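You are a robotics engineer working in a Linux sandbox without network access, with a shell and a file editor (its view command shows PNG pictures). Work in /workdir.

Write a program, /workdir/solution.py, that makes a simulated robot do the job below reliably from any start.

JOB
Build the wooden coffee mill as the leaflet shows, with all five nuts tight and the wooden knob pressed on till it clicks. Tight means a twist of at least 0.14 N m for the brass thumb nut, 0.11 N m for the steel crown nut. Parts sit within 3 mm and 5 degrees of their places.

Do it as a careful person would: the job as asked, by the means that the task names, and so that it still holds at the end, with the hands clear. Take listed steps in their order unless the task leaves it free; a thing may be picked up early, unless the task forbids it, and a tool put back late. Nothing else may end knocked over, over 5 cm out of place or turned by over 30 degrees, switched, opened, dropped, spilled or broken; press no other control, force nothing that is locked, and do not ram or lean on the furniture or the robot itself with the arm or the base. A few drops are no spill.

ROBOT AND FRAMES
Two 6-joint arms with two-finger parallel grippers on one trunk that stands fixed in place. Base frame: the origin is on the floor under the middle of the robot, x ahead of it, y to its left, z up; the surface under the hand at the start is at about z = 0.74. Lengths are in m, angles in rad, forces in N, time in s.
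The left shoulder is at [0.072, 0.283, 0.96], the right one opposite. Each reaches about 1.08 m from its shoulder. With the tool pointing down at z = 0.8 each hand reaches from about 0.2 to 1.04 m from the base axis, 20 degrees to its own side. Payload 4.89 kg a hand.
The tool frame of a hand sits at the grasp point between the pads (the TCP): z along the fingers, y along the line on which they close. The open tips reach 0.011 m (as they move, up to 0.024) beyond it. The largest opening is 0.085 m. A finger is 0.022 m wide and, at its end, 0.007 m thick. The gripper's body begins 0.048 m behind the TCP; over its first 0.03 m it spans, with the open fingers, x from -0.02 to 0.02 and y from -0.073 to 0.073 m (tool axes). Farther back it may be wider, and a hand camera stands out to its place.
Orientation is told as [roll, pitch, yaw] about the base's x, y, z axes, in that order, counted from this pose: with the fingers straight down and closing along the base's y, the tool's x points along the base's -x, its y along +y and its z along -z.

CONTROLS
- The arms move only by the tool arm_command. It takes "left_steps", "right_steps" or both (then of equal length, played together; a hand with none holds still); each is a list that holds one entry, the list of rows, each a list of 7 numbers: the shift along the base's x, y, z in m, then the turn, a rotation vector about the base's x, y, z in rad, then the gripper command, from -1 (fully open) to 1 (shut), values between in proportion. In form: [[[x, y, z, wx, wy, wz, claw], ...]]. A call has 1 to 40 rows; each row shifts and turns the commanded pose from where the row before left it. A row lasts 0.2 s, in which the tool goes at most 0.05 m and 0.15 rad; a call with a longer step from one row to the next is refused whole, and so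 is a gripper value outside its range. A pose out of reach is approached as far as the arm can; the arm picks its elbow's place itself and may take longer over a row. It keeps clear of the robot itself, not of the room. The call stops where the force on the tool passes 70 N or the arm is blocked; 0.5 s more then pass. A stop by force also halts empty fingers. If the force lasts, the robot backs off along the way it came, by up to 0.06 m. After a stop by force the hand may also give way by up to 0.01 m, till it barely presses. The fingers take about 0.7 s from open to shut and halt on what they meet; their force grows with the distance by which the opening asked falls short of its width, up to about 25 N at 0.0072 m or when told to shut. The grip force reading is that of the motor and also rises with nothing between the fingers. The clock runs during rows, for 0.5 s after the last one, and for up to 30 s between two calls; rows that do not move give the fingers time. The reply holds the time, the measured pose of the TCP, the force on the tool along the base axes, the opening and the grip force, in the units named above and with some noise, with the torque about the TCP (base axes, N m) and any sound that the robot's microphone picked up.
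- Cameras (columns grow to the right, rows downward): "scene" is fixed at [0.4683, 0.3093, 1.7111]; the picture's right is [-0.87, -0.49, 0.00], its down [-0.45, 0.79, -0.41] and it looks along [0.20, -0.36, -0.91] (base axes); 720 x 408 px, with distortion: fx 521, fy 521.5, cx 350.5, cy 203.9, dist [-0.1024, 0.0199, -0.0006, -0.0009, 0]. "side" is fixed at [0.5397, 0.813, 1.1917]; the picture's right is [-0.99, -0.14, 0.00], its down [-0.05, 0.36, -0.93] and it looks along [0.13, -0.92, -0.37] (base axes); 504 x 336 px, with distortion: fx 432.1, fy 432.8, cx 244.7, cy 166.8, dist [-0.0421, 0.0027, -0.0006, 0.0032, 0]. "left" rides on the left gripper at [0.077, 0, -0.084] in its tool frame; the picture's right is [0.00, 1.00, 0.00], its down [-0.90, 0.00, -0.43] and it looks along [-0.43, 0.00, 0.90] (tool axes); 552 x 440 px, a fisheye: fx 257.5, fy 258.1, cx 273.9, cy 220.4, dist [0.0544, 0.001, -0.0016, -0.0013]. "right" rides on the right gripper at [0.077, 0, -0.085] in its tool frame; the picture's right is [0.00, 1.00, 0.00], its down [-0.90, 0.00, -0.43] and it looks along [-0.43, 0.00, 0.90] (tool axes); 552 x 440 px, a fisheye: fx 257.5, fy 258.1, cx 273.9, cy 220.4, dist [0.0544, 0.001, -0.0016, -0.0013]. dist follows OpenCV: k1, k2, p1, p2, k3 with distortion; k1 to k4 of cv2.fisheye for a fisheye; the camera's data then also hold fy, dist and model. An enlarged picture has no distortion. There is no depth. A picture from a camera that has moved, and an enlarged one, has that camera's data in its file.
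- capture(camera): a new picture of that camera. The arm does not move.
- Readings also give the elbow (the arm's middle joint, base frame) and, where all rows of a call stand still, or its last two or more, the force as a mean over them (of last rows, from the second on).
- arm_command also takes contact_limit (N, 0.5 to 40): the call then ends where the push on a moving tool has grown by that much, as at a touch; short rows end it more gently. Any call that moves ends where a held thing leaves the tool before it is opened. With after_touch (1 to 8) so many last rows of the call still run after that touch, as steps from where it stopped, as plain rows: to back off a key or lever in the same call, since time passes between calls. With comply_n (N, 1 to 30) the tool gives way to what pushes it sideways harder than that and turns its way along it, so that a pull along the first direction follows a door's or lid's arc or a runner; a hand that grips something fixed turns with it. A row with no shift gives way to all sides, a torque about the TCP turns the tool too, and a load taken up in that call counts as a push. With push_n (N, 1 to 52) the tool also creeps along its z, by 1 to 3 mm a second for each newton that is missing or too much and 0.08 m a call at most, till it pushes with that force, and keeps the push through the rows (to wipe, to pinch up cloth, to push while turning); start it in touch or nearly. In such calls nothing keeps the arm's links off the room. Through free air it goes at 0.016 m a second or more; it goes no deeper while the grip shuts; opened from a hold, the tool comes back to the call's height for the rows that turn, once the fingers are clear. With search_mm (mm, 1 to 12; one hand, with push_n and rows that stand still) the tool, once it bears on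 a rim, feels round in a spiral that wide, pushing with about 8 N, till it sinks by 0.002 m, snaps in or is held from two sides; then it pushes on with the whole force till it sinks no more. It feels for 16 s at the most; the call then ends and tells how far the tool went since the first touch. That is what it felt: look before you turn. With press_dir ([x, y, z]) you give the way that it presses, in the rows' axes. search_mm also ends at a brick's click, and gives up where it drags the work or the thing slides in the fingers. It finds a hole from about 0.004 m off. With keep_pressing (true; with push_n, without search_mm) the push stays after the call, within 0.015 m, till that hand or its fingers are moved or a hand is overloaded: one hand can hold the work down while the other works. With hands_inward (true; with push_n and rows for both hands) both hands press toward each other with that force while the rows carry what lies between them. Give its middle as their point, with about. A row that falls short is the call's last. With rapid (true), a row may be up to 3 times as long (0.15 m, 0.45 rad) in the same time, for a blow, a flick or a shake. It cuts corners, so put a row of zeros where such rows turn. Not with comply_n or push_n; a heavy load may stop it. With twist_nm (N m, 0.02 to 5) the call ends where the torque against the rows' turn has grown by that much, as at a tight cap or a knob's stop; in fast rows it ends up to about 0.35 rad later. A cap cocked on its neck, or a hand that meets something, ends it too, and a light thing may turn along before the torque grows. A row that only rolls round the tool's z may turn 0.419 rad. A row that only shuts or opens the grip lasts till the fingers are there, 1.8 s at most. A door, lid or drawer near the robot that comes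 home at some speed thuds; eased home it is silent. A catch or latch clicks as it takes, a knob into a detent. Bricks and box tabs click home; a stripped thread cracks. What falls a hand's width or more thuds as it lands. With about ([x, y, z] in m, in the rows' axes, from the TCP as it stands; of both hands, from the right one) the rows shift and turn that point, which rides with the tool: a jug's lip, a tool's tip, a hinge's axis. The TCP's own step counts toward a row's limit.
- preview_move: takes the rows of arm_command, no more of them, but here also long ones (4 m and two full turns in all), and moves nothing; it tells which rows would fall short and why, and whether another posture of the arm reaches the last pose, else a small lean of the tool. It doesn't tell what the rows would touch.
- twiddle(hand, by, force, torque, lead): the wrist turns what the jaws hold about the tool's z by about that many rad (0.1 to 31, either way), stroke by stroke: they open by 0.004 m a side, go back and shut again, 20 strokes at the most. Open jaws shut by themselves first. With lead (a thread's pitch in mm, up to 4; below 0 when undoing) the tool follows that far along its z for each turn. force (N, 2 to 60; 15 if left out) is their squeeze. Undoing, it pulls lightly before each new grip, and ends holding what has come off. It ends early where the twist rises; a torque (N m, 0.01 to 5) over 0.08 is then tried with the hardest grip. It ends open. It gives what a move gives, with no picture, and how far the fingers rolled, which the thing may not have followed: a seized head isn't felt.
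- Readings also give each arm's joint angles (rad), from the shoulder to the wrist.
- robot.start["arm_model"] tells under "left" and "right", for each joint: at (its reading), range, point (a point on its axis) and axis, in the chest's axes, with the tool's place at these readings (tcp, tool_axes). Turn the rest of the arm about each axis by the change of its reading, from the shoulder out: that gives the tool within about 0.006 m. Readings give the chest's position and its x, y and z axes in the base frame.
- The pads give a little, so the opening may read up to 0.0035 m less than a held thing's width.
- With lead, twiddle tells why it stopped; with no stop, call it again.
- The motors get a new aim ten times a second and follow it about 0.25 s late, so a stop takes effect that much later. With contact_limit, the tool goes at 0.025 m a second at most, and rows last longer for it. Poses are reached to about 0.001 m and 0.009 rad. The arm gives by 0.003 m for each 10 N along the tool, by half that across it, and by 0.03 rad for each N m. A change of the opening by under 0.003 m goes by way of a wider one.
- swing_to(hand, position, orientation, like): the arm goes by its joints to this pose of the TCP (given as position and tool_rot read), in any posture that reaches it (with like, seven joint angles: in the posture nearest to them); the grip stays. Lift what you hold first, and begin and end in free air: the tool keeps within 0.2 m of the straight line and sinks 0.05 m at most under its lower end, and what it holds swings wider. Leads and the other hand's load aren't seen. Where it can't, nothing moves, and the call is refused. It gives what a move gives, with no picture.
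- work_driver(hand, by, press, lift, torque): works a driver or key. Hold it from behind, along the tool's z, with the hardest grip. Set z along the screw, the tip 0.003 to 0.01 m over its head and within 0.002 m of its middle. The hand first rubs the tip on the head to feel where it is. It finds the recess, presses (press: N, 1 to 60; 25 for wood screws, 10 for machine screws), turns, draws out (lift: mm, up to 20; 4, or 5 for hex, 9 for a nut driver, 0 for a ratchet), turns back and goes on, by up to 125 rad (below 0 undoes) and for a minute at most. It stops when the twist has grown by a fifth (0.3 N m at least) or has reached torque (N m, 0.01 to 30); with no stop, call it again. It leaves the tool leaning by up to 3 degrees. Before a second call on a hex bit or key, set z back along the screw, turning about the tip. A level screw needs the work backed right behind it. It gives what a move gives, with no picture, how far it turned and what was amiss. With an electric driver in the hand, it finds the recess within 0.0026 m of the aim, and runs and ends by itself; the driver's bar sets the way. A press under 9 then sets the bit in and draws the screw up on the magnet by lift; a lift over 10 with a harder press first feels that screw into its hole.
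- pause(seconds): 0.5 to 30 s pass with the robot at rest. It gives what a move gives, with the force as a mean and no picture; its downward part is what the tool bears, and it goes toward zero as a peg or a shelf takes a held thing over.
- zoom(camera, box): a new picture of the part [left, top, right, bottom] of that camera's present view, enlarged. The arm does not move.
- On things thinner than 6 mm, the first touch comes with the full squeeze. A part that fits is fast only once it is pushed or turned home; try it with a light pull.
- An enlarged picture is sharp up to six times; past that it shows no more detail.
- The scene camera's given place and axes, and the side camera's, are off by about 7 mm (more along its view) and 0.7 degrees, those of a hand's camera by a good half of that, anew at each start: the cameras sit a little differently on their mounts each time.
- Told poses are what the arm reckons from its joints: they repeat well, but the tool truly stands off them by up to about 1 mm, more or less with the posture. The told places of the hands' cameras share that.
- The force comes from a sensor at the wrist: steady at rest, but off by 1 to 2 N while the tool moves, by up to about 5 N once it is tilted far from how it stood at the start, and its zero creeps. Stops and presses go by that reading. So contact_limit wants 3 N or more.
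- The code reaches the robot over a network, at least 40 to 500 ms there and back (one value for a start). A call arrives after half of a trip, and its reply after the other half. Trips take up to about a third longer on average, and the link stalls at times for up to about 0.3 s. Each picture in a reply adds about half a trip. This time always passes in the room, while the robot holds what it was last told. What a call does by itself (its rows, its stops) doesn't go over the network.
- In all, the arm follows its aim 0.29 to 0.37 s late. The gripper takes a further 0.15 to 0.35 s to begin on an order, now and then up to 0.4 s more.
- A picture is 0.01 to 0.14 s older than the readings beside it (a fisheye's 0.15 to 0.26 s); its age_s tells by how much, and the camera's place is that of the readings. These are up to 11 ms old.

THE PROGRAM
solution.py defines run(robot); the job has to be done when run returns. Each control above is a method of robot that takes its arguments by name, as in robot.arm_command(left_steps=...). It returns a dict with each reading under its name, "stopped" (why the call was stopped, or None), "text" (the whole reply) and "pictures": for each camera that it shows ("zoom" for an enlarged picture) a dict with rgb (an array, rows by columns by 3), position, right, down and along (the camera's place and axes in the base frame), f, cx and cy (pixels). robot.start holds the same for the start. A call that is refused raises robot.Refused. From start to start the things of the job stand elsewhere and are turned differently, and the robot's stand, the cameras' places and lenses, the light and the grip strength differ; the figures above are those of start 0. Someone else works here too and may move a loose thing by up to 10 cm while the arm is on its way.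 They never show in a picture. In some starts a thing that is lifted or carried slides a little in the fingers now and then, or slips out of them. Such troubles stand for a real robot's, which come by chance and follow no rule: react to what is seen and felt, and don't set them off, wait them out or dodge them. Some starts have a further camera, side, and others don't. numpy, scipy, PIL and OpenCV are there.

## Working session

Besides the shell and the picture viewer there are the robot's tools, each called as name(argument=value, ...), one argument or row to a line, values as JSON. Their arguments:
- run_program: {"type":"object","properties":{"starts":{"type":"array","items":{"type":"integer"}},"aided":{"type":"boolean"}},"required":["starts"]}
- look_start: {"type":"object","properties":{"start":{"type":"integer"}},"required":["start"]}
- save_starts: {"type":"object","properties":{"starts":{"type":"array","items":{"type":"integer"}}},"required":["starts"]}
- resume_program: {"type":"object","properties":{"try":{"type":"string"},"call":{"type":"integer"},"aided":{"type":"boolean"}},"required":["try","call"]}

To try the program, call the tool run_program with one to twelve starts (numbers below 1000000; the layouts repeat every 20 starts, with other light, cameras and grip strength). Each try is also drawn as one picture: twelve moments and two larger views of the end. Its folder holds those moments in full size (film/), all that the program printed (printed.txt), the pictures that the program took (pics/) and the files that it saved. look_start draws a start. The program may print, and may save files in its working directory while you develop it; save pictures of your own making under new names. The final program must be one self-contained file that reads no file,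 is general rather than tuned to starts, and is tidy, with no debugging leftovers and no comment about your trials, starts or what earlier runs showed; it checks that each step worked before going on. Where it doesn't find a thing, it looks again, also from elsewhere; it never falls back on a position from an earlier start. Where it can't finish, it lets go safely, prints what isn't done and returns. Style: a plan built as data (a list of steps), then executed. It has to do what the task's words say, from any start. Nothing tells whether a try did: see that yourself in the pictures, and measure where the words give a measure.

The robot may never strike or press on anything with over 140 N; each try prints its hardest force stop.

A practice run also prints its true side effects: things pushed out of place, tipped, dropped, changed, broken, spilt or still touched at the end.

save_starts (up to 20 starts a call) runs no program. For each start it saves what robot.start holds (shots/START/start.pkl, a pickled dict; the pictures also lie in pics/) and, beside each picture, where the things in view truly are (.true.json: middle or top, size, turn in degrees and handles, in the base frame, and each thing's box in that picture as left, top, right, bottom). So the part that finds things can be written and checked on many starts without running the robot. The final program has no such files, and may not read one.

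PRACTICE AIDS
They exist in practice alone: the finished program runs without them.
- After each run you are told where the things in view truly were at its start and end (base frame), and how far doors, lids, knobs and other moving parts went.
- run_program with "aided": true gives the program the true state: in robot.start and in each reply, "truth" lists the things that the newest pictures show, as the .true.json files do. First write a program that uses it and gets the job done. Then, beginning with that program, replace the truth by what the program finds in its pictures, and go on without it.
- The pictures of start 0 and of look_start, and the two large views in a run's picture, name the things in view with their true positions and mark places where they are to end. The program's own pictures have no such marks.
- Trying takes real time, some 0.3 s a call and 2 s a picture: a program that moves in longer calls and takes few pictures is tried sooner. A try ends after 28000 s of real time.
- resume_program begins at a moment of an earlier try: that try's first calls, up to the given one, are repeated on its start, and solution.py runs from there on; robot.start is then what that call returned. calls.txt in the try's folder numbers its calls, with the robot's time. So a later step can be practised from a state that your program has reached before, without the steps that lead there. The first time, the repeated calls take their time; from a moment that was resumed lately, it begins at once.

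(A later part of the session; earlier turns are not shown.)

run_program(
  starts=[52],
)

```text
start 52: the program ran to its end; ended at 1612 s after 746 calls; force stops 0; side effects: none; picture: runs/038_start52/film.png
truly, at the start (base frame, m): mill frame middle [0.656, -0.022, 0.794], turned -99.0 degrees; grounds drawer middle [0.592, 0.181, 0.761], turned -50.0 degrees; mill wall panel middle [0.743, 0.186, 0.781], turned -96.0 degrees; mill wall panel middle [0.779, 0.182, 0.781], turned -96.0 degrees; mill wall panel middle [0.815, 0.178, 0.781], turned -96.0 degrees; mill front rail middle [0.707, 0.19, 0.759], turned -96.0 degrees; mill top plate middle [0.808, 0.005, 0.745], turned -90.0 degrees; steel ring burr middle [0.656, -0.272, 0.752], turned 147.0 degrees; burr spindle middle [0.803, 0.111, 0.806], turned -96.0 degrees; copper bean hopper middle [0.81, -0.28, 0.76], turned -19.0 degrees; steel spacer middle [0.854, -0.181, 0.746], turned -108.0 degrees; notched grind wheel middle [0.468, 0.016, 0.744], turned -165.0 degrees; black lock ring middle [0.734, -0.132, 0.744], turned -117.0 degrees; mill crank arm middle [0.649, -0.176, 0.753], turned -20.0 degrees; brass thumb nut middle [0.724, -0.185, 0.746], turned 179.0 degrees; brass thumb nut middle [0.588, 0.077, 0.746], turned -9.0 degrees
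truly, at the end (base frame, m): mill frame middle [0.66, -0.019, 0.794], turned -100.0 degrees; grounds drawer middle [0.648, -0.017, 0.775], turned -100.0 degrees; mill wall panel middle [0.653, -0.064, 0.789], turned -10.0 degrees; mill wall panel middle [0.705, -0.027, 0.789], turned -100.0 degrees; mill wall panel middle [0.668, 0.025, 0.789], turned -10.0 degrees; mill front rail middle [0.616, -0.012, 0.811], turned -100.0 degrees; mill top plate middle [0.661, -0.02, 0.829], turned 80.0 degrees; steel ring burr middle [0.661, -0.02, 0.83], turned 167.0 degrees; burr spindle middle [0.661, -0.02, 0.871], turned 81.0 degrees; copper bean hopper middle [0.661, -0.019, 0.854], turned 81.0 degrees; steel spacer middle [0.661, -0.019, 0.88], turned -90.0 degrees; notched grind wheel middle [0.661, -0.019, 0.89], turned 170.0 degrees; black lock ring middle [0.662, -0.019, 0.898], turned 176.0 degrees; mill crank arm middle [0.656, -0.051, 0.914], turned -99.0 degrees; brass thumb nut middle [0.714, 0.019, 0.84], turned 155.0 degrees; brass thumb nut middle [0.623, 0.034, 0.84], turned -19.0 degrees
put the drawer in: the fingers did not close on the drawer
SLIDE thumb nut 348 [ 0.4 -0.5 -1.5  0.  -0.8  0. ]
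drawer:l0.0 panel:l-0.2 panel:l0.2 panel:l-0.4 rail:l0.1 plate:l0.1 nut:l-0.2 (39.1) nut:l1.3 (39.3) nut:r18.7! nut:r-0.4 (38.6) nut:r0.1 (38.5) burr:r0.2 spindle:l-0.3 hopper:r0.5 spacer:r0.0 wheel:r-0.4 ring:r-0.2 crank:r-0.6 nut:r0.0 (39.3) knob:l8.4! knob:l-1.3
real 2161 s, calls 746, sim 1611.9 07:11:21
```

View /workdir/runs/038_start52/film.png

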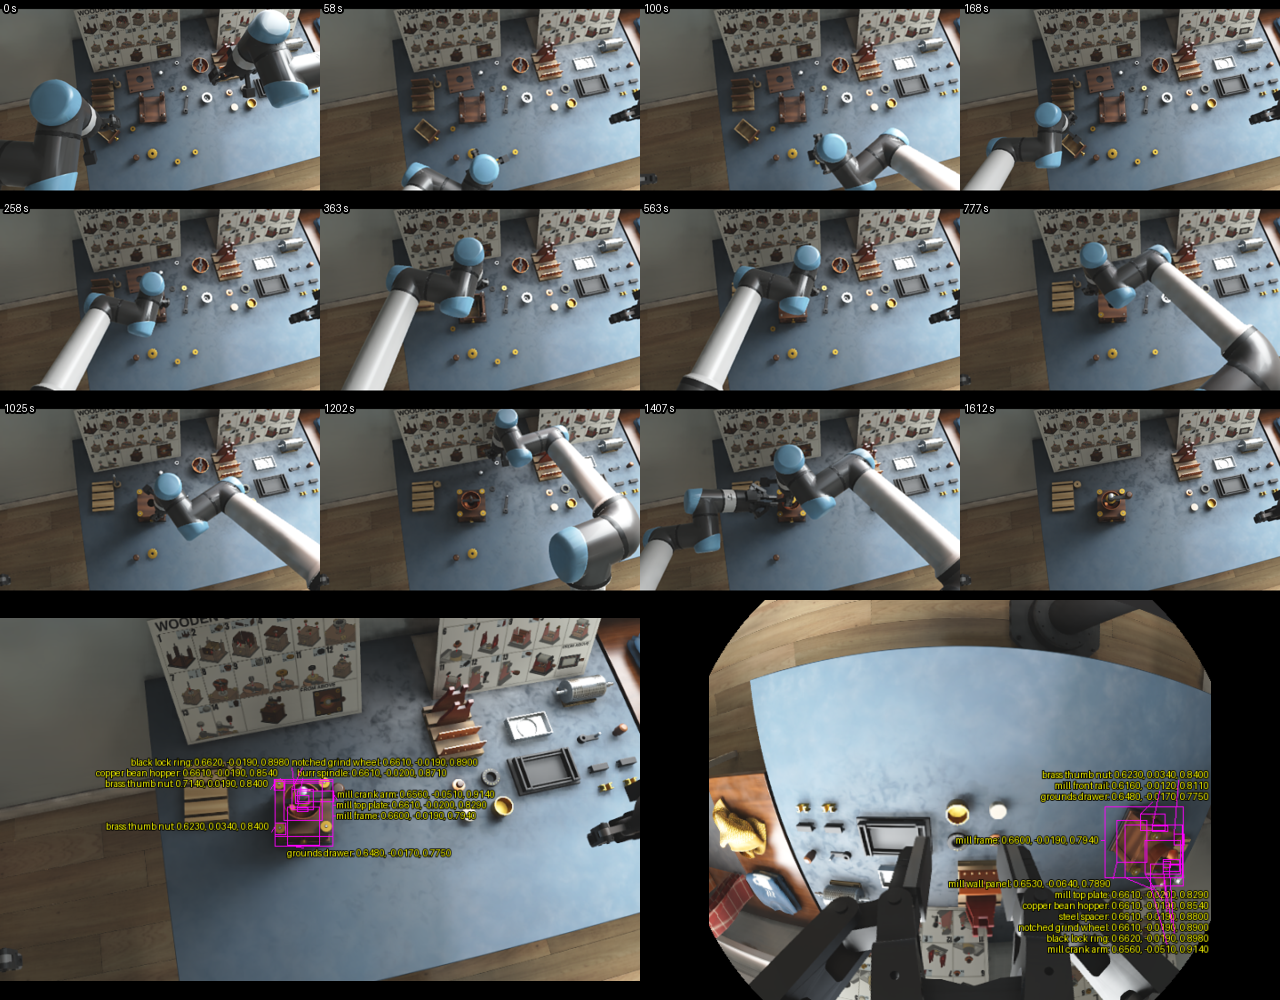

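```bash
cd /workdir; L=runs/038_start52/log.txt; grep 'cand knob' $L;  sed -n '/===== 28/,/===== 30/p' $L | grep -v '  err' | cut -c1-250; sed -n '/===== 5 /,/PRINT/p' $L | grep -v '  err' | cut -c1-200
```

```text
   cand knob 0.36(0.466,0.090,0) 0.19(0.750,-0.362,0) 0.19(0.270,-0.306,0)
   cand knob 0.42(0.466,0.085,0) 0.21(0.273,-0.306,0) 0.20(0.751,-0.362,0)
   cand knob 0.43(0.467,0.086,0) 0.22(0.588,-0.454,0) 0.20(0.245,-0.160,0)
   ===== 28 press the knob on real 1994 07:08:34
   choose knob left w 0.0255 lean 0.00 crowd 0.0 rolls -0.09 0.11 seat [0.661 0.047 0.905] [0. 0. 1.]
#690 s28 t=1518.1 (3.4s) arm_command right  p=[0.45, -0.4598, 1.0798] r=[-0.002, -0.004, 0.007] F=[-0.7, -0.7, 1.2] T=[0.12, -0.1, 0.02] w=0.0347 g=0.1  
#691 s28 t=1522.9 (3.0s) arm_command left  p=[0.5302, 0.053, 0.8176] r=[0.004, 0.002, -0.517] F=[0.7, -0.4, 0.9] T=[0.09, 0.11, 0.0] w=0.0241 g=0.1  
   locate knob v692 score 0.79 at [0.4649 0.0848] yaw 0.0 moved [-2.1 -1.2] 0.0
   choose knob left w 0.0255 lean 0.00 crowd 0.0 rolls -0.09 0.11 seat [0.661 0.047 0.905] [0. 0. 1.]
#693 s28 t=1524.3 (0.8s) arm_command left  p=[0.5302, 0.053, 0.8177] r=[0.004, 0.002, -0.515] F=[0.69, -0.45, 0.74] T=[0.09, 0.11, 0.01] w=0.0381 g=0.1  
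#694 s28 t=1526.2 (1.2s) arm_command left  p=[0.4646, 0.0847, 0.8077] r=[0.004, 0.002, -0.515] F=[0.7, -0.5, 0.8] T=[0.1, 0.08, -0.01] w=0.0381 g=0.1  
#695 s28 t=1527.4 (0.8s) arm_command left  p=[0.4647, 0.0847, 0.8077] r=[0.003, 0.002, -0.523] F=[0.9, -0.4, 0.8] T=[0.09, 0.11, -0.01] w=0.0381 g=0.1  
#696 s28 t=1529.7 (1.4s) arm_command left {'contact_limit': 4} p=[0.4641, 0.0849, 0.7755] r=[0.003, 0.002, -0.523] F=[0.5, -0.2, 0.9] T=[0.04, 0.07, 0.01] w=0.0381 g=0.1  
#697 s28 t=1531.0 (1.0s) arm_command left  p=[0.4641, 0.0849, 0.7755] r=[0.003, 0.002, -0.523] F=[0.62, -0.24, 0.86] T=[0.05, 0.07, 0.01] w=0.0255 g=25.7  
   track v698 0.72 [-0.   1.2 -0.9]
#699 s28 t=1533.0 (1.7s) arm_command left  p=[0.4641, 0.0848, 0.8004] r=[0.003, 0.002, -0.523] F=[0.6, -0.4, -0.1] T=[0.1, 0.08, -0.03] w=0.0255 g=25.8  
#700 s28 t=1537.4 (4.2s) arm_command left  p=[0.7303, 0.0317, 0.9713] r=[0.003, 0.007, -0.262] F=[0.8, -0.3, 0.4] T=[0.07, 0.09, 0.0] w=0.0255 g=25.9  
   locate mill v701 score 0.45 at [ 0.6609 -0.0191] yaw -99.7 moved [-0.1  0.2] 0.4
   locate crank's pin v702 score 0.57 at [0.6595 0.0492] yaw -14.1 moved [-0.5  2.2] 0.0
   track v703 0.70 [ 0.   1.6 -0.5]
#704 s28 t=1540.2 (2.8s) arm_command left  p=[0.6586, 0.0495, 0.9768] r=[0.002, 0.005, -0.246] F=[0.9, -0.3, 0.4] T=[0.07, 0.13, -0.03] w=0.0255 g=25.8  
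#705 s28 t=1541.3 (1.3s) arm_command left  p=[0.6587, 0.0495, 0.9671] r=[0.002, 0.005, -0.246] F=[0.6, -0.2, 0.6] T=[0.05, 0.07, -0.03] w=0.0255 g=25.2  
#706 s28 t=1543.0 (1.8s) arm_command left  p=[0.6587, 0.0495, 0.9672] r=[0.002, 0.005, -0.246] F=[0.71, -0.27, 0.72] T=[0.06, 0.12, -0.02] w=0.0255 g=25.5  
#707 s28 t=1547.1 (10.2s) arm_command left {'contact_limit': 4} p=[0.659, 0.0491, 0.9397] r=[0.0, 0.005, -0.246] F=[0.6, -1.1, 1.4] T=[0.03, 0.07, -0.02] w=0.0255 g=25.7 STOP stopped in row 18 (left hand): touch 
#708 s28 t=1548.7 (6.0s) arm_command left {'contact_limit': 6} p=[0.6591, 0.0493, 0.9389] r=[0.0, 0.005, -0.246] F=[0.9, -0.4, 2.7] T=[0.0, 0.09, 0.0] w=0.0255 g=25.9 STOP stopped in row 4 (left hand): touch 
#709 s28 t=1550.8 (6.6s) arm_command left {'contact_limit': 3} p=[0.6592, 0.0492, 0.949] r=[0.002, 0.005, -0.246] F=[0.8, -0.3, 0.0] T=[0.09, 0.1, -0.04] w=0.0255 g=26.0  
#710 s28 t=1552.5 (5.0s) arm_command left  p=[0.6592, 0.0492, 0.9489] r=[0.002, 0.005, -0.246] F=[0.72, -0.24, 0.18] T=[0.07, 0.04, -0.03] w=0.0255 g=25.5  
   LOWER knob False off [ 0.3 -0.1  8.4]
#711 s28 t=1554.2 (2.8s) arm_command left  p=[0.6591, 0.049, 0.9737] r=[0.002, 0.005, -0.246] F=[0.9, -0.5, 0.6] T=[0.08, 0.12, -0.03] w=0.0255 g=25.9  
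#712 s28 t=1556.6 (2.4s) arm_command left  p=[0.7297, 0.0342, 0.9706] r=[0.004, -0.002, -0.246] F=[0.8, -0.3, 0.7] T=[0.1, 0.12, -0.04] w=0.0255 g=25.6  
   locate mill v713 score 0.45 at [ 0.6611 -0.0191] yaw -99.7 moved [ 0.2 -0. ] 0.0
   locate crank's pin v714 score 0.57 at [0.6598 0.0495] yaw -14.1 moved [0.2 0.3] 0.0
   track v715 0.74 [ 0.   1.9 -1.2]
#716 s28 t=1559.4 (2.7s) arm_command left  p=[0.6594, 0.0496, 0.9764] r=[0.002, 0.002, -0.248] F=[0.7, -0.1, 0.7] T=[0.04, 0.11, 0.0] w=0.0255 g=25.9  
#717 s28 t=1560.5 (1.2s) arm_command left  p=[0.6594, 0.0495, 0.9678] r=[0.002, 0.002, -0.248] F=[0.6, -0.2, 0.5] T=[0.07, 0.08, 0.0] w=0.0255 g=26.1  
#718 s28 t=1562.0 (1.6s) arm_command left  p=[0.6593, 0.0495, 0.9678] r=[0.002, 0.002, -0.248] F=[1.0, -0.4, 0.7] T=[0.08, 0.13, -0.03] w=0.0255 g=25.1  
#719 s28 t=1563.8 (2.4s) arm_command left  p=[0.6593, 0.0495, 0.9678] r=[0.002, 0.002, -0.248] F=[1.03, -0.35, 0.63] T=[0.09, 0.15, -0.02] w=0.0255 g=25.9  
#720 s28 t=1567.9 (9.6s) arm_command left {'contact_limit': 4} p=[0.6593, 0.049, 0.9398] r=[0.0, 0.002, -0.248] F=[0.6, -0.6, 1.4] T=[0.0, 0.03, -0.03] w=0.0255 g=25.4 STOP stopped in row 18 (left hand): touch 
#721 s28 t=1569.4 (5.3s) arm_command left {'contact_limit': 6} p=[0.6599, 0.0494, 0.9377] r=[0.0, 0.0, -0.248] F=[0.6, 0.5, 5.9] T=[0.0, 0.09, -0.03] w=0.0255 g=26.0  
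#722 s28 t=1575.8 (23.7s) arm_command left {'push_n': 6, 'search_mm': 3, 'press_dir': [0.0, 0.0, -1.0]} p=[0.6584, 0.0464, 0.9392] r=[0.002, -0.005, -0.255] F=[0.71, 1.01, 6.74] T=[-0.07, 0.12, -0.06] w=0.0255 g=25.6 STOP stopped in row 2 (left hand)
   LOWER knob True off [-0.4 -3.3 -1.3]
#723 s28 t=1577.1 (2.3s) arm_command left  p=[0.6592, 0.0465, 0.9377] r=[0.009, -0.005, -0.255] F=[0.39, -0.02, 1.58] T=[-0.02, 0.12, -0.02] w=0.0364 g=0.0  
#724 s28 t=1578.8 (1.2s) arm_command left  p=[0.6592, 0.0464, 0.968] r=[0.009, -0.005, -0.255] F=[1.1, -0.3, 0.3] T=[0.08, 0.13, -0.04] w=0.0364 g=0.1  
   ===== 29 turn the crank to the side real 2110 07:10:30
#725 s29 t=1580.4 (1.3s) arm_command left  p=[0.6592, 0.0465, 0.9679] r=[0.009, -0.005, -0.255] F=[0.94, -0.36, 0.52] T=[0.11, 0.13, -0.03] w=0.0353 g=0.1  
#726 s29 t=1583.0 (1.6s) arm_command left  p=[0.7281, -0.0449, 0.9773] r=[0.004, -0.002, -0.445] F=[1.0, -0.1, 0.8] T=[0.07, 0.15, -0.02] w=0.0353 g=0.0  
   locate mill v727 score 0.44 at [ 0.6613 -0.0192] yaw -99.7 moved [ 0.2 -0.1] 0.0
   locate crown nut on the spindle v728 score 0.48 at [ 0.6611 -0.0181] yaw 20.3 moved [-0.9 -1.2] 0.0
   locate crank's arm v729 score 0.43 at [ 0.6611 -0.0215] yaw 90.8 moved [-0.3 -3.4] -0.1
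#730 s29 t=1585.8 (1.5s) arm_command left  p=[0.6615, -0.0177, 0.9637] r=[0.004, 0.0, -0.445] F=[0.8, -0.2, 0.6] T=[0.07, 0.1, 0.0] w=0.0353 g=0.0  
#731 s29 t=1587.0 (0.9s) arm_command left  p=[0.6613, -0.0177, 0.961] r=[0.004, 0.0, -0.445] F=[0.8, 0.1, 0.9] T=[0.01, 0.12, -0.01] w=0.0353 g=0.0  
#732 s29 t=1588.9 (1.1s) arm_command left {'contact_limit': 4} p=[0.6617, -0.018, 0.9411] r=[0.004, 0.0, -0.445] F=[0.6, -0.2, 1.0] T=[0.05, 0.07, -0.04] w=0.0353 g=0.0  
#733 s29 t=1590.6 (1.2s) arm_command left  p=[0.6616, -0.0181, 0.9412] r=[0.002, -0.002, -1.93] F=[0.7, 0.1, 0.9] T=[0.01, 0.12, -0.02] w=0.0353 g=0.2  
#734 s29 t=1592.1 (2.5s) arm_command left  p=[0.6615, -0.0182, 0.9413] r=[0.002, -0.002, -1.93] F=[0.46, -0.1, 1.38] T=[0.09, 0.11, -0.01] w=0.0241 g=15.0  
#735 s29 t=1593.3 (3.0s) arm_command left  p=[0.6615, -0.0182, 0.9413] r=[0.002, -0.002, -1.93] F=[0.6, -0.3, 3.0] T=[0.08, 0.12, -0.03] w=0.0241 g=14.9  
#736 s29 t=1594.4 (4.3s) arm_command left {'twist_nm': 0.07} p=[0.662, -0.0183, 0.9413] r=[-0.002, -0.002, -2.059] F=[-0.4, -0.1, 1.9] T=[0.11, 0.16, -0.01] w=0.0241 g=14.5  
#737 s29 t=1596.9 (10.1s) arm_command left {'twist_nm': 0.07} p=[0.6618, -0.0187, 0.9412] r=[0.005, 0.0, 1.095] F=[0.6, -0.4, 0.8] T=[0.07, 0.11, -0.05] w=0.0241 g=14.6  
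#738 s29 t=1598.0 (3.9s) arm_command left {'twist_nm': 0.07} p=[0.6617, -0.0188, 0.9411] r=[0.007, 0.0, 1.032] F=[0.6, -0.3, 0.9] T=[0.1, 0.14, 0.0] w=0.0241 g=15.2  
#739 s29 t=1599.4 (2.5s) arm_command left  p=[0.6617, -0.0188, 0.9412] r=[0.007, 0.0, 1.032] F=[1.02, -0.1, 0.71] T=[0.04, 0.13, -0.01] w=0.0325 g=0.0  
#740 s29 t=1601.1 (1.7s) arm_command left  p=[0.6613, -0.0187, 0.9711] r=[0.007, 0.0, 1.032] F=[1.1, 0.0, 0.5] T=[0.05, 0.15, -0.04] w=0.0325 g=0.0  
#741 s29 t=1602.7 (1.3s) arm_command left  p=[0.6613, -0.0187, 0.9711] r=[0.007, 0.0, 1.032] F=[0.67, -0.04, 0.5] T=[0.04, 0.11, -0.04] w=0.0353 g=0.1  
#742 s29 t=1606.5 (2.8s) arm_command left  p=[0.7279, -0.0449, 0.9772] r=[0.007, 0.004, -0.45] F=[0.7, -0.3, 0.4] T=[0.07, 0.11, 0.0] w=0.0353 g=0.1  
   locate mill v743 score 0.43 at [ 0.661  -0.0192] yaw -99.7 moved [-0.3  0. ] -0.0
   locate crown nut on the spindle v744 score 0.50 at [ 0.6615 -0.0191] yaw 20.3 moved [-0.2 -2.3] 0.0
   locate crank's arm v745 score 0.50 at [ 0.6616 -0.0133] yaw -99.1 moved [0.4 4.7] 0.6
   ===== 30 stand clear real 2158 07:11:18
   ===== 5 put the drawer in real 154 06:37:54
   choose drawer left w 0.058 lean 0.00 crowd 0.0 rolls 0.85 0.30 seat [ 0.642 -0.02   0.754] [0. 0. 1.]
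#65 s5 t=153.8 (3.1s) arm_command right  p=[0.4486, -0.46, 1.0797] r=[0.001, 0.003, 0.002] F=[0.1, -0.3, 1.1] T=[0.05, 0.03, 0.02] w=0.0851 g=0.1  
#66 s5 t=158.0 (2.9s) arm_command left  p=[0.6462, 0.2278, 0.8419] r=[-0.002, 0.0, 0.668] F=[-0.2, 0.2, 0.2] T=[-0.04, -0.03, 0.02] w=0.0851 g=0.1  
   locate drawer v67 score 0.78 at [0.5918 0.1807] yaw -50.3 moved [-0.2 -0.3] 1.2
   choose drawer left w 0.058 lean 0.00 crowd 0.0 rolls 0.87 0.30 seat [ 0.642 -0.02   0.754] [0. 0. 1.]
#68 s5 t=159.8 (1.0s) arm_command left  p=[0.6462, 0.2278, 0.842] r=[-0.002, 0.0, 0.668] F=[-0.1, 0.21, 0.21] T=[-0.04, -0.03, 0.0] w=0.0725 g=0.0  
#69 s5 t=161.9 (1.4s) arm_command left  p=[0.5994, 0.1868, 0.8059] r=[-0.002, 0.0, 0.686] F=[-0.1, 0.2, 0.1] T=[-0.01, 0.01, -0.03] w=0.0725 g=0.0  
#70 s5 t=163.9 (1.2s) arm_command left {'contact_limit': 4} p=[0.5998, 0.1866, 0.7813] r=[-0.002, 0.0, 0.686] F=[-0.3, 0.5, 0.3] T=[-0.06, -0.05, -0.01] w=0.0725 g=0.3  
#71 s5 t=165.8 (1.6s) arm_command left  p=[0.5998, 0.1866, 0.7813] r=[-0.002, 0.0, 0.688] F=[-0.13, 0.13, 0.24] T=[0.0, -0.01, -0.03] w=0.0 g=20.9  
#72 s5 t=167.6 (1.1s) arm_command left  p=[0.5999, 0.1866, 0.7813] r=[-0.002, 0.0, 0.688] F=[-0.09, 0.11, 0.2] T=[-0.05, -0.04, -0.02] w=0.072 g=0.0  
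   PRINT put the drawer in: the fingers did not close on the drawer
```

```bash
cd /workdir; L=runs/038_start52/log.txt; sed -n '/===== 13/,/===== 14/p;/===== 15/,/===== 16/p' $L | grep -v '  err' | cut -c1-230
```

```text
   ===== 13 put thumb nut 3 on its stud real 621 06:45:41
   choose thumb nut left w 0.022 lean 0.00 crowd 0.9 rolls -0.16 0.01 seat [0.618 0.03  0.84 ] [0. 0. 1.]
#275 s13 t=591.6 (4.2s) arm_command left  p=[0.624, 0.1399, 0.7988] r=[0.0, 0.0, 1.046] F=[0.2, 0.3, -0.2] T=[-0.01, 0.01, -0.04] w=0.0316 g=0.0  
   locate thumb nut v276 score 0.93 at [0.5879 0.0775] yaw 0.0 moved [-2.1  0.5] 0.0
   choose thumb nut left w 0.022 lean 0.00 crowd 0.9 rolls -0.16 0.01 seat [0.618 0.03  0.84 ] [0. 0. 1.]
#277 s13 t=593.4 (1.0s) arm_command left  p=[0.624, 0.1399, 0.7988] r=[-0.002, 0.0, 1.046] F=[0.39, 0.22, -0.14] T=[-0.01, 0.02, -0.02] w=0.0336 g=0.0  
#278 s13 t=598.4 (3.9s) arm_command left  p=[0.5878, 0.0773, 0.8081] r=[0.002, -0.002, -0.522] F=[0.2, 0.0, 0.2] T=[0.03, 0.02, -0.02] w=0.0336 g=0.0  
#279 s13 t=601.1 (2.3s) arm_command left {'contact_limit': 4} p=[0.5883, 0.0774, 0.7678] r=[0.002, -0.002, -0.522] F=[0.5, 0.1, 0.1] T=[0.02, 0.06, -0.03] w=0.0336 g=0.0  
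#280 s13 t=602.4 (1.1s) arm_command left  p=[0.5883, 0.0774, 0.7678] r=[0.002, -0.002, -0.522] F=[0.56, 0.25, -0.04] T=[0.02, 0.07, -0.04] w=0.0204 g=25.9  
   track v281 0.90 [-0.1 -0.4 -1.2]
#282 s13 t=604.3 (2.4s) arm_command left  p=[0.5881, 0.0772, 0.7926] r=[0.002, -0.002, -0.522] F=[0.2, 0.3, -0.7] T=[-0.03, 0.03, -0.04] w=0.0204 g=25.7  
#283 s13 t=607.1 (3.6s) arm_command left  p=[0.6849, 0.004, 0.8929] r=[-0.003, 0.0, -0.403] F=[0.3, 0.6, -1.0] T=[-0.06, 0.03, -0.04] w=0.0204 g=26.2  
   locate mill v284 score 0.64 at [ 0.6569 -0.0232] yaw -98.4 moved [ 0.1 -0.7] -0.1
   locate stud v285 score 0.59 at [0.6177 0.0298] yaw -23.4 moved [-0.3  0.8] 0.0
   track v286 0.92 [-0.1 -1.4 -1. ]
#287 s13 t=609.6 (2.5s) arm_command left  p=[0.618, 0.0293, 0.8883] r=[-0.003, 0.0, -0.403] F=[0.6, 0.5, -0.4] T=[-0.04, 0.07, -0.03] w=0.0204 g=25.2  
#288 s13 t=610.7 (1.6s) arm_command left  p=[0.6177, 0.0291, 0.8785] r=[-0.003, 0.0, -0.403] F=[0.3, 0.5, -0.6] T=[-0.06, 0.03, -0.02] w=0.0204 g=25.4  
#289 s13 t=612.3 (2.1s) arm_command left  p=[0.6182, 0.0291, 0.8783] r=[-0.003, 0.0, -0.412] F=[0.4, 0.3, -0.3] T=[-0.03, 0.05, -0.03] w=0.0204 g=25.5  
#290 s13 t=613.8 (2.3s) arm_command left  p=[0.6187, 0.0305, 0.8781] r=[-0.004, 0.0, -0.41] F=[0.2, 0.4, -0.4] T=[-0.03, 0.03, -0.01] w=0.0204 g=26.1  
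#291 s13 t=615.3 (1.6s) arm_command left  p=[0.6185, 0.0291, 0.8779] r=[-0.004, 0.0, -0.401] F=[0.5, 0.7, -0.6] T=[-0.07, 0.04, -0.03] w=0.0204 g=26.2  
#292 s13 t=616.9 (2.0s) arm_command left  p=[0.6177, 0.0301, 0.8785] r=[-0.003, 0.0, -0.41] F=[0.1, 0.6, -0.5] T=[-0.06, 0.01, -0.03] w=0.0204 g=25.7  
#293 s13 t=618.4 (2.6s) arm_command left  p=[0.6182, 0.0297, 0.8783] r=[-0.003, 0.0, -0.41] F=[0.4, 0.2, -1.0] T=[0.0, 0.04, -0.03] w=0.0204 g=25.9  
#294 s13 t=620.1 (2.0s) arm_command left  p=[0.6182, 0.0297, 0.8783] r=[-0.003, 0.0, -0.41] F=[0.5, 0.51, -0.71] T=[-0.02, 0.04, -0.04] w=0.0204 g=25.5  
#295 s13 t=622.2 (3.1s) arm_command left {'contact_limit': 4} p=[0.618, 0.0299, 0.8691] r=[-0.003, 0.0, -0.41] F=[0.3, 0.4, 0.6] T=[0.02, 0.15, 0.02] w=0.0204 g=25.5 STOP stopped in row 8 (left hand): touch 
   LOWER thumb nut True off [-0.2  0.2  1.3]
#296 s13 t=623.6 (1.4s) arm_command left  p=[0.6189, 0.0296, 0.8691] r=[-0.003, 0.0, -0.41] F=[0.37, 0.42, -0.02] T=[-0.05, 0.04, -0.03] w=0.0308 g=0.0  
#297 s13 t=625.3 (1.5s) arm_command left  p=[0.6187, 0.0297, 0.8987] r=[-0.003, 0.0, -0.41] F=[0.6, 0.1, -0.4] T=[0.02, 0.06, -0.04] w=0.0308 g=0.1  
   ===== 14 tighten thumb nut 3 real 668 06:46:28
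   ===== 15 put thumb nut 2 on its stud real 781 06:48:21
   choose thumb nut right w 0.022 lean 0.00 crowd 0.0 rolls 0.11 -0.04 seat [0.709 0.016 0.84 ] [0. 0. 1.]
#336 s15 t=732.1 (3.4s) arm_command left  p=[0.45, 0.4605, 1.0806] r=[0.004, -0.002, -0.005] F=[1.0, 0.2, -0.5] T=[-0.02, 0.13, -0.01] w=0.0316 g=0.1  
#337 s15 t=737.3 (2.9s) arm_command right  p=[0.798, -0.1618, 0.8076] r=[0.0, 0.0, 0.261] F=[-0.7, -0.1, 1.3] T=[0.03, -0.11, 0.03] w=0.0851 g=0.0  
   locate thumb nut v338 score 0.95 at [ 0.7239 -0.1844] yaw 0.0 moved [-2.1  0.6] 0.0
   choose thumb nut right w 0.022 lean 0.00 crowd 0.0 rolls 0.11 -0.04 seat [0.709 0.016 0.84 ] [0. 0. 1.]
#339 s15 t=739.2 (1.2s) arm_command right  p=[0.798, -0.1618, 0.8078] r=[0.0, 0.0, 0.261] F=[-0.56, 0.07, 1.27] T=[0.03, -0.11, 0.01] w=0.0344 g=0.2  
#340 s15 t=741.2 (1.3s) arm_command right  p=[0.7234, -0.1842, 0.8078] r=[0.0, 0.0, 0.261] F=[-1.2, -0.1, 0.5] T=[0.03, -0.17, 0.0] w=0.0344 g=0.0  
#341 s15 t=743.9 (1.5s) arm_command right {'contact_limit': 4} p=[0.724, -0.1841, 0.7674] r=[0.0, 0.0, 0.261] F=[-0.4, -0.4, 1.3] T=[0.08, -0.07, 0.02] w=0.0344 g=0.1  
#342 s15 t=745.4 (1.3s) arm_command right  p=[0.724, -0.184, 0.7674] r=[0.0, 0.0, 0.261] F=[-0.54, -0.08, 1.14] T=[-0.01, -0.06, 0.01] w=0.0204 g=26.0  
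   track v343 0.89 [-0.   1.2 -1. ]
#344 s15 t=747.3 (1.7s) arm_command right  p=[0.7237, -0.1842, 0.7919] r=[0.0, 0.0, 0.261] F=[-0.7, 0.0, 0.8] T=[0.01, -0.11, -0.01] w=0.0204 g=26.2  
#345 s15 t=750.6 (3.4s) arm_command right  p=[0.7773, 0.0468, 0.9032] r=[0.005, 0.002, 0.375] F=[-1.1, -0.6, 0.0] T=[0.09, -0.17, 0.0] w=0.0204 g=26.0  
   locate mill v346 score 0.62 at [ 0.6565 -0.0219] yaw -99.7 moved [-0.6  1.5] -1.4
   locate stud v347 score 0.52 at [0.7091 0.0163] yaw 20.3 moved [-0.5  0.7] 0.0
   track v348 0.91 [-0.  -1.5 -0.8]
   PRINT SLIDE thumb nut 348 [ 0.4 -0.5 -1.5  0.  -0.8  0. ]
#349 s15 t=753.0 (1.9s) arm_command right  p=[0.7089, 0.0175, 0.8902] r=[0.002, 0.016, 0.356] F=[-1.5, -0.3, 1.2] T=[0.05, -0.22, 0.01] w=0.0204 g=25.9  
#350 s15 t=754.1 (1.0s) arm_command right  p=[0.7088, 0.0174, 0.8803] r=[0.002, 0.016, 0.356] F=[-0.7, -0.7, 1.2] T=[0.1, -0.11, 0.01] w=0.0204 g=25.8  
#351 s15 t=755.6 (1.4s) arm_command right  p=[0.7086, 0.0176, 0.8802] r=[0.002, 0.016, 0.356] F=[-0.9, 0.3, 0.3] T=[-0.03, -0.14, 0.0] w=0.0204 g=25.7  
#352 s15 t=757.2 (1.3s) arm_command right  p=[0.7094, 0.017, 0.8806] r=[0.002, 0.016, 0.354] F=[0.0, -0.2, -0.2] T=[0.03, -0.01, 0.01] w=0.0204 g=26.1  
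#353 s15 t=758.9 (1.4s) arm_command right  p=[0.7093, 0.017, 0.8806] r=[0.002, 0.016, 0.354] F=[-0.25, -0.28, -0.09] T=[0.04, -0.05, 0.01] w=0.0204 g=25.8  
#354 s15 t=760.3 (1.9s) arm_command right {'contact_limit': 4} p=[0.7095, 0.0167, 0.8771] r=[0.002, 0.016, 0.354] F=[-1.2, -0.6, 1.7] T=[-0.03, -0.08, 0.0] w=0.0204 g=25.9 STOP stopped in row 4 (right hand): touch 
#355 s15 t=761.7 (1.9s) arm_command right {'contact_limit': 6} p=[0.7092, 0.0165, 0.8768] r=[0.002, 0.016, 0.354] F=[-1.6, -0.8, 0.7] T=[-0.01, -0.16, 0.01] w=0.0204 g=26.1 STOP stopped in row 4 (right hand): touch 
#356 s15 t=763.8 (2.0s) arm_command right {'contact_limit': 3} p=[0.7093, 0.0168, 0.8877] r=[0.002, 0.016, 0.354] F=[-0.6, -0.4, -0.5] T=[0.07, -0.1, 0.0] w=0.0204 g=25.6  
#357 s15 t=765.5 (1.4s) arm_command right  p=[0.7093, 0.0168, 0.8876] r=[0.002, 0.016, 0.354] F=[-0.55, -0.28, -0.54] T=[0.08, -0.13, -0.01] w=0.0204 g=26.1  
   LOWER thumb nut False off [ 0.1 -0.1 18.7]
#358 s15 t=766.7 (1.0s) arm_command right  p=[0.7092, 0.0168, 0.8866] r=[0.002, 0.016, 0.354] F=[-1.2, -0.1, 0.1] T=[0.03, -0.18, -0.01] w=0.0204 g=25.8  
#359 s15 t=768.6 (2.3s) arm_command right  p=[0.7784, 0.0459, 0.9028] r=[0.001, 0.002, 0.354] F=[-0.5, -0.3, 0.9] T=[0.05, -0.08, 0.0] w=0.0204 g=26.1  
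   locate mill v360 score 0.64 at [ 0.6566 -0.0218] yaw -99.6 moved [0.1 0.1] 0.1
   locate stud v361 score 0.55 at [0.7092 0.0164] yaw 20.4 moved [ 0.1 -0.1] 0.0
   track v362 0.89 [-0.  -0.  -0.3]
#363 s15 t=771.0 (2.8s) arm_command right  p=[0.7094, 0.0176, 0.8899] r=[-0.002, 0.014, 0.354] F=[-1.3, -0.6, 1.8] T=[0.09, -0.2, 0.01] w=0.0204 g=26.4  
#364 s15 t=772.1 (1.4s) arm_command right  p=[0.7095, 0.0176, 0.8799] r=[-0.002, 0.014, 0.354] F=[-1.1, -0.7, 1.1] T=[0.12, -0.17, 0.01] w=0.0204 g=25.5  
#365 s15 t=773.6 (1.8s) arm_command right  p=[0.7091, 0.0176, 0.8796] r=[-0.002, 0.016, 0.354] F=[-0.4, -0.4, 0.9] T=[0.08, -0.07, 0.0] w=0.0204 g=25.9  
#366 s15 t=775.1 (1.5s) arm_command right  p=[0.7092, 0.0176, 0.8794] r=[-0.002, 0.014, 0.354] F=[-0.6, -0.6, 1.1] T=[0.09, -0.11, 0.01] w=0.0204 g=25.9  
#367 s15 t=776.7 (1.5s) arm_command right  p=[0.7093, 0.0172, 0.8799] r=[-0.002, 0.014, 0.356] F=[-1.2, -0.2, -0.3] T=[0.05, -0.18, 0.0] w=0.0204 g=25.7  
#368 s15 t=778.4 (2.2s) arm_command right  p=[0.7094, 0.0172, 0.88] r=[-0.002, 0.014, 0.356] F=[-0.99, -0.42, -0.39] T=[0.07, -0.15, 0.0] w=0.0204 g=25.1  
#369 s15 t=779.6 (1.5s) arm_command right {'contact_limit': 4} p=[0.7095, 0.0169, 0.8773] r=[-0.002, 0.016, 0.356] F=[-1.3, -0.8, 0.6] T=[-0.02, -0.14, 0.0] w=0.0204 g=25.6 STOP stopped in row 3 (right hand): touch 
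#370 s15 t=781.0 (1.9s) arm_command right {'contact_limit': 6} p=[0.7093, 0.0167, 0.8771] r=[-0.002, 0.014, 0.356] F=[-1.0, 0.2, 0.4] T=[0.0, -0.15, 0.0] w=0.0204 g=25.9 STOP stopped in row 4 (right hand): touch 
#371 s15 t=799.1 (31.1s) arm_command right {'push_n': 6, 'search_mm': 3, 'press_dir': [0.0, 0.0, -1.0]} p=[0.7131, 0.0169, 0.8685] r=[-0.003, 0.003, 0.373] F=[-0.69, -1.27, 6.41] T=[0.13, -0.26, -0.02] w=0.0204 g=25.6  the right t
   LOWER thumb nut True off [ 4.2 -0.1 -0.4]
#372 s15 t=800.9 (1.7s) arm_command right  p=[0.7131, 0.0169, 0.8684] r=[-0.003, 0.003, 0.373] F=[-0.66, -0.76, 1.52] T=[0.03, -0.1, 0.0] w=0.0308 g=0.0  
#373 s15 t=802.6 (1.0s) arm_command right  p=[0.7106, 0.0175, 0.8954] r=[0.002, 0.01, 0.365] F=[-0.3, -0.7, 0.3] T=[0.1, -0.05, -0.01] w=0.0308 g=0.0  
   ===== 16 tighten thumb nut 2 real 873 06:49:54
```

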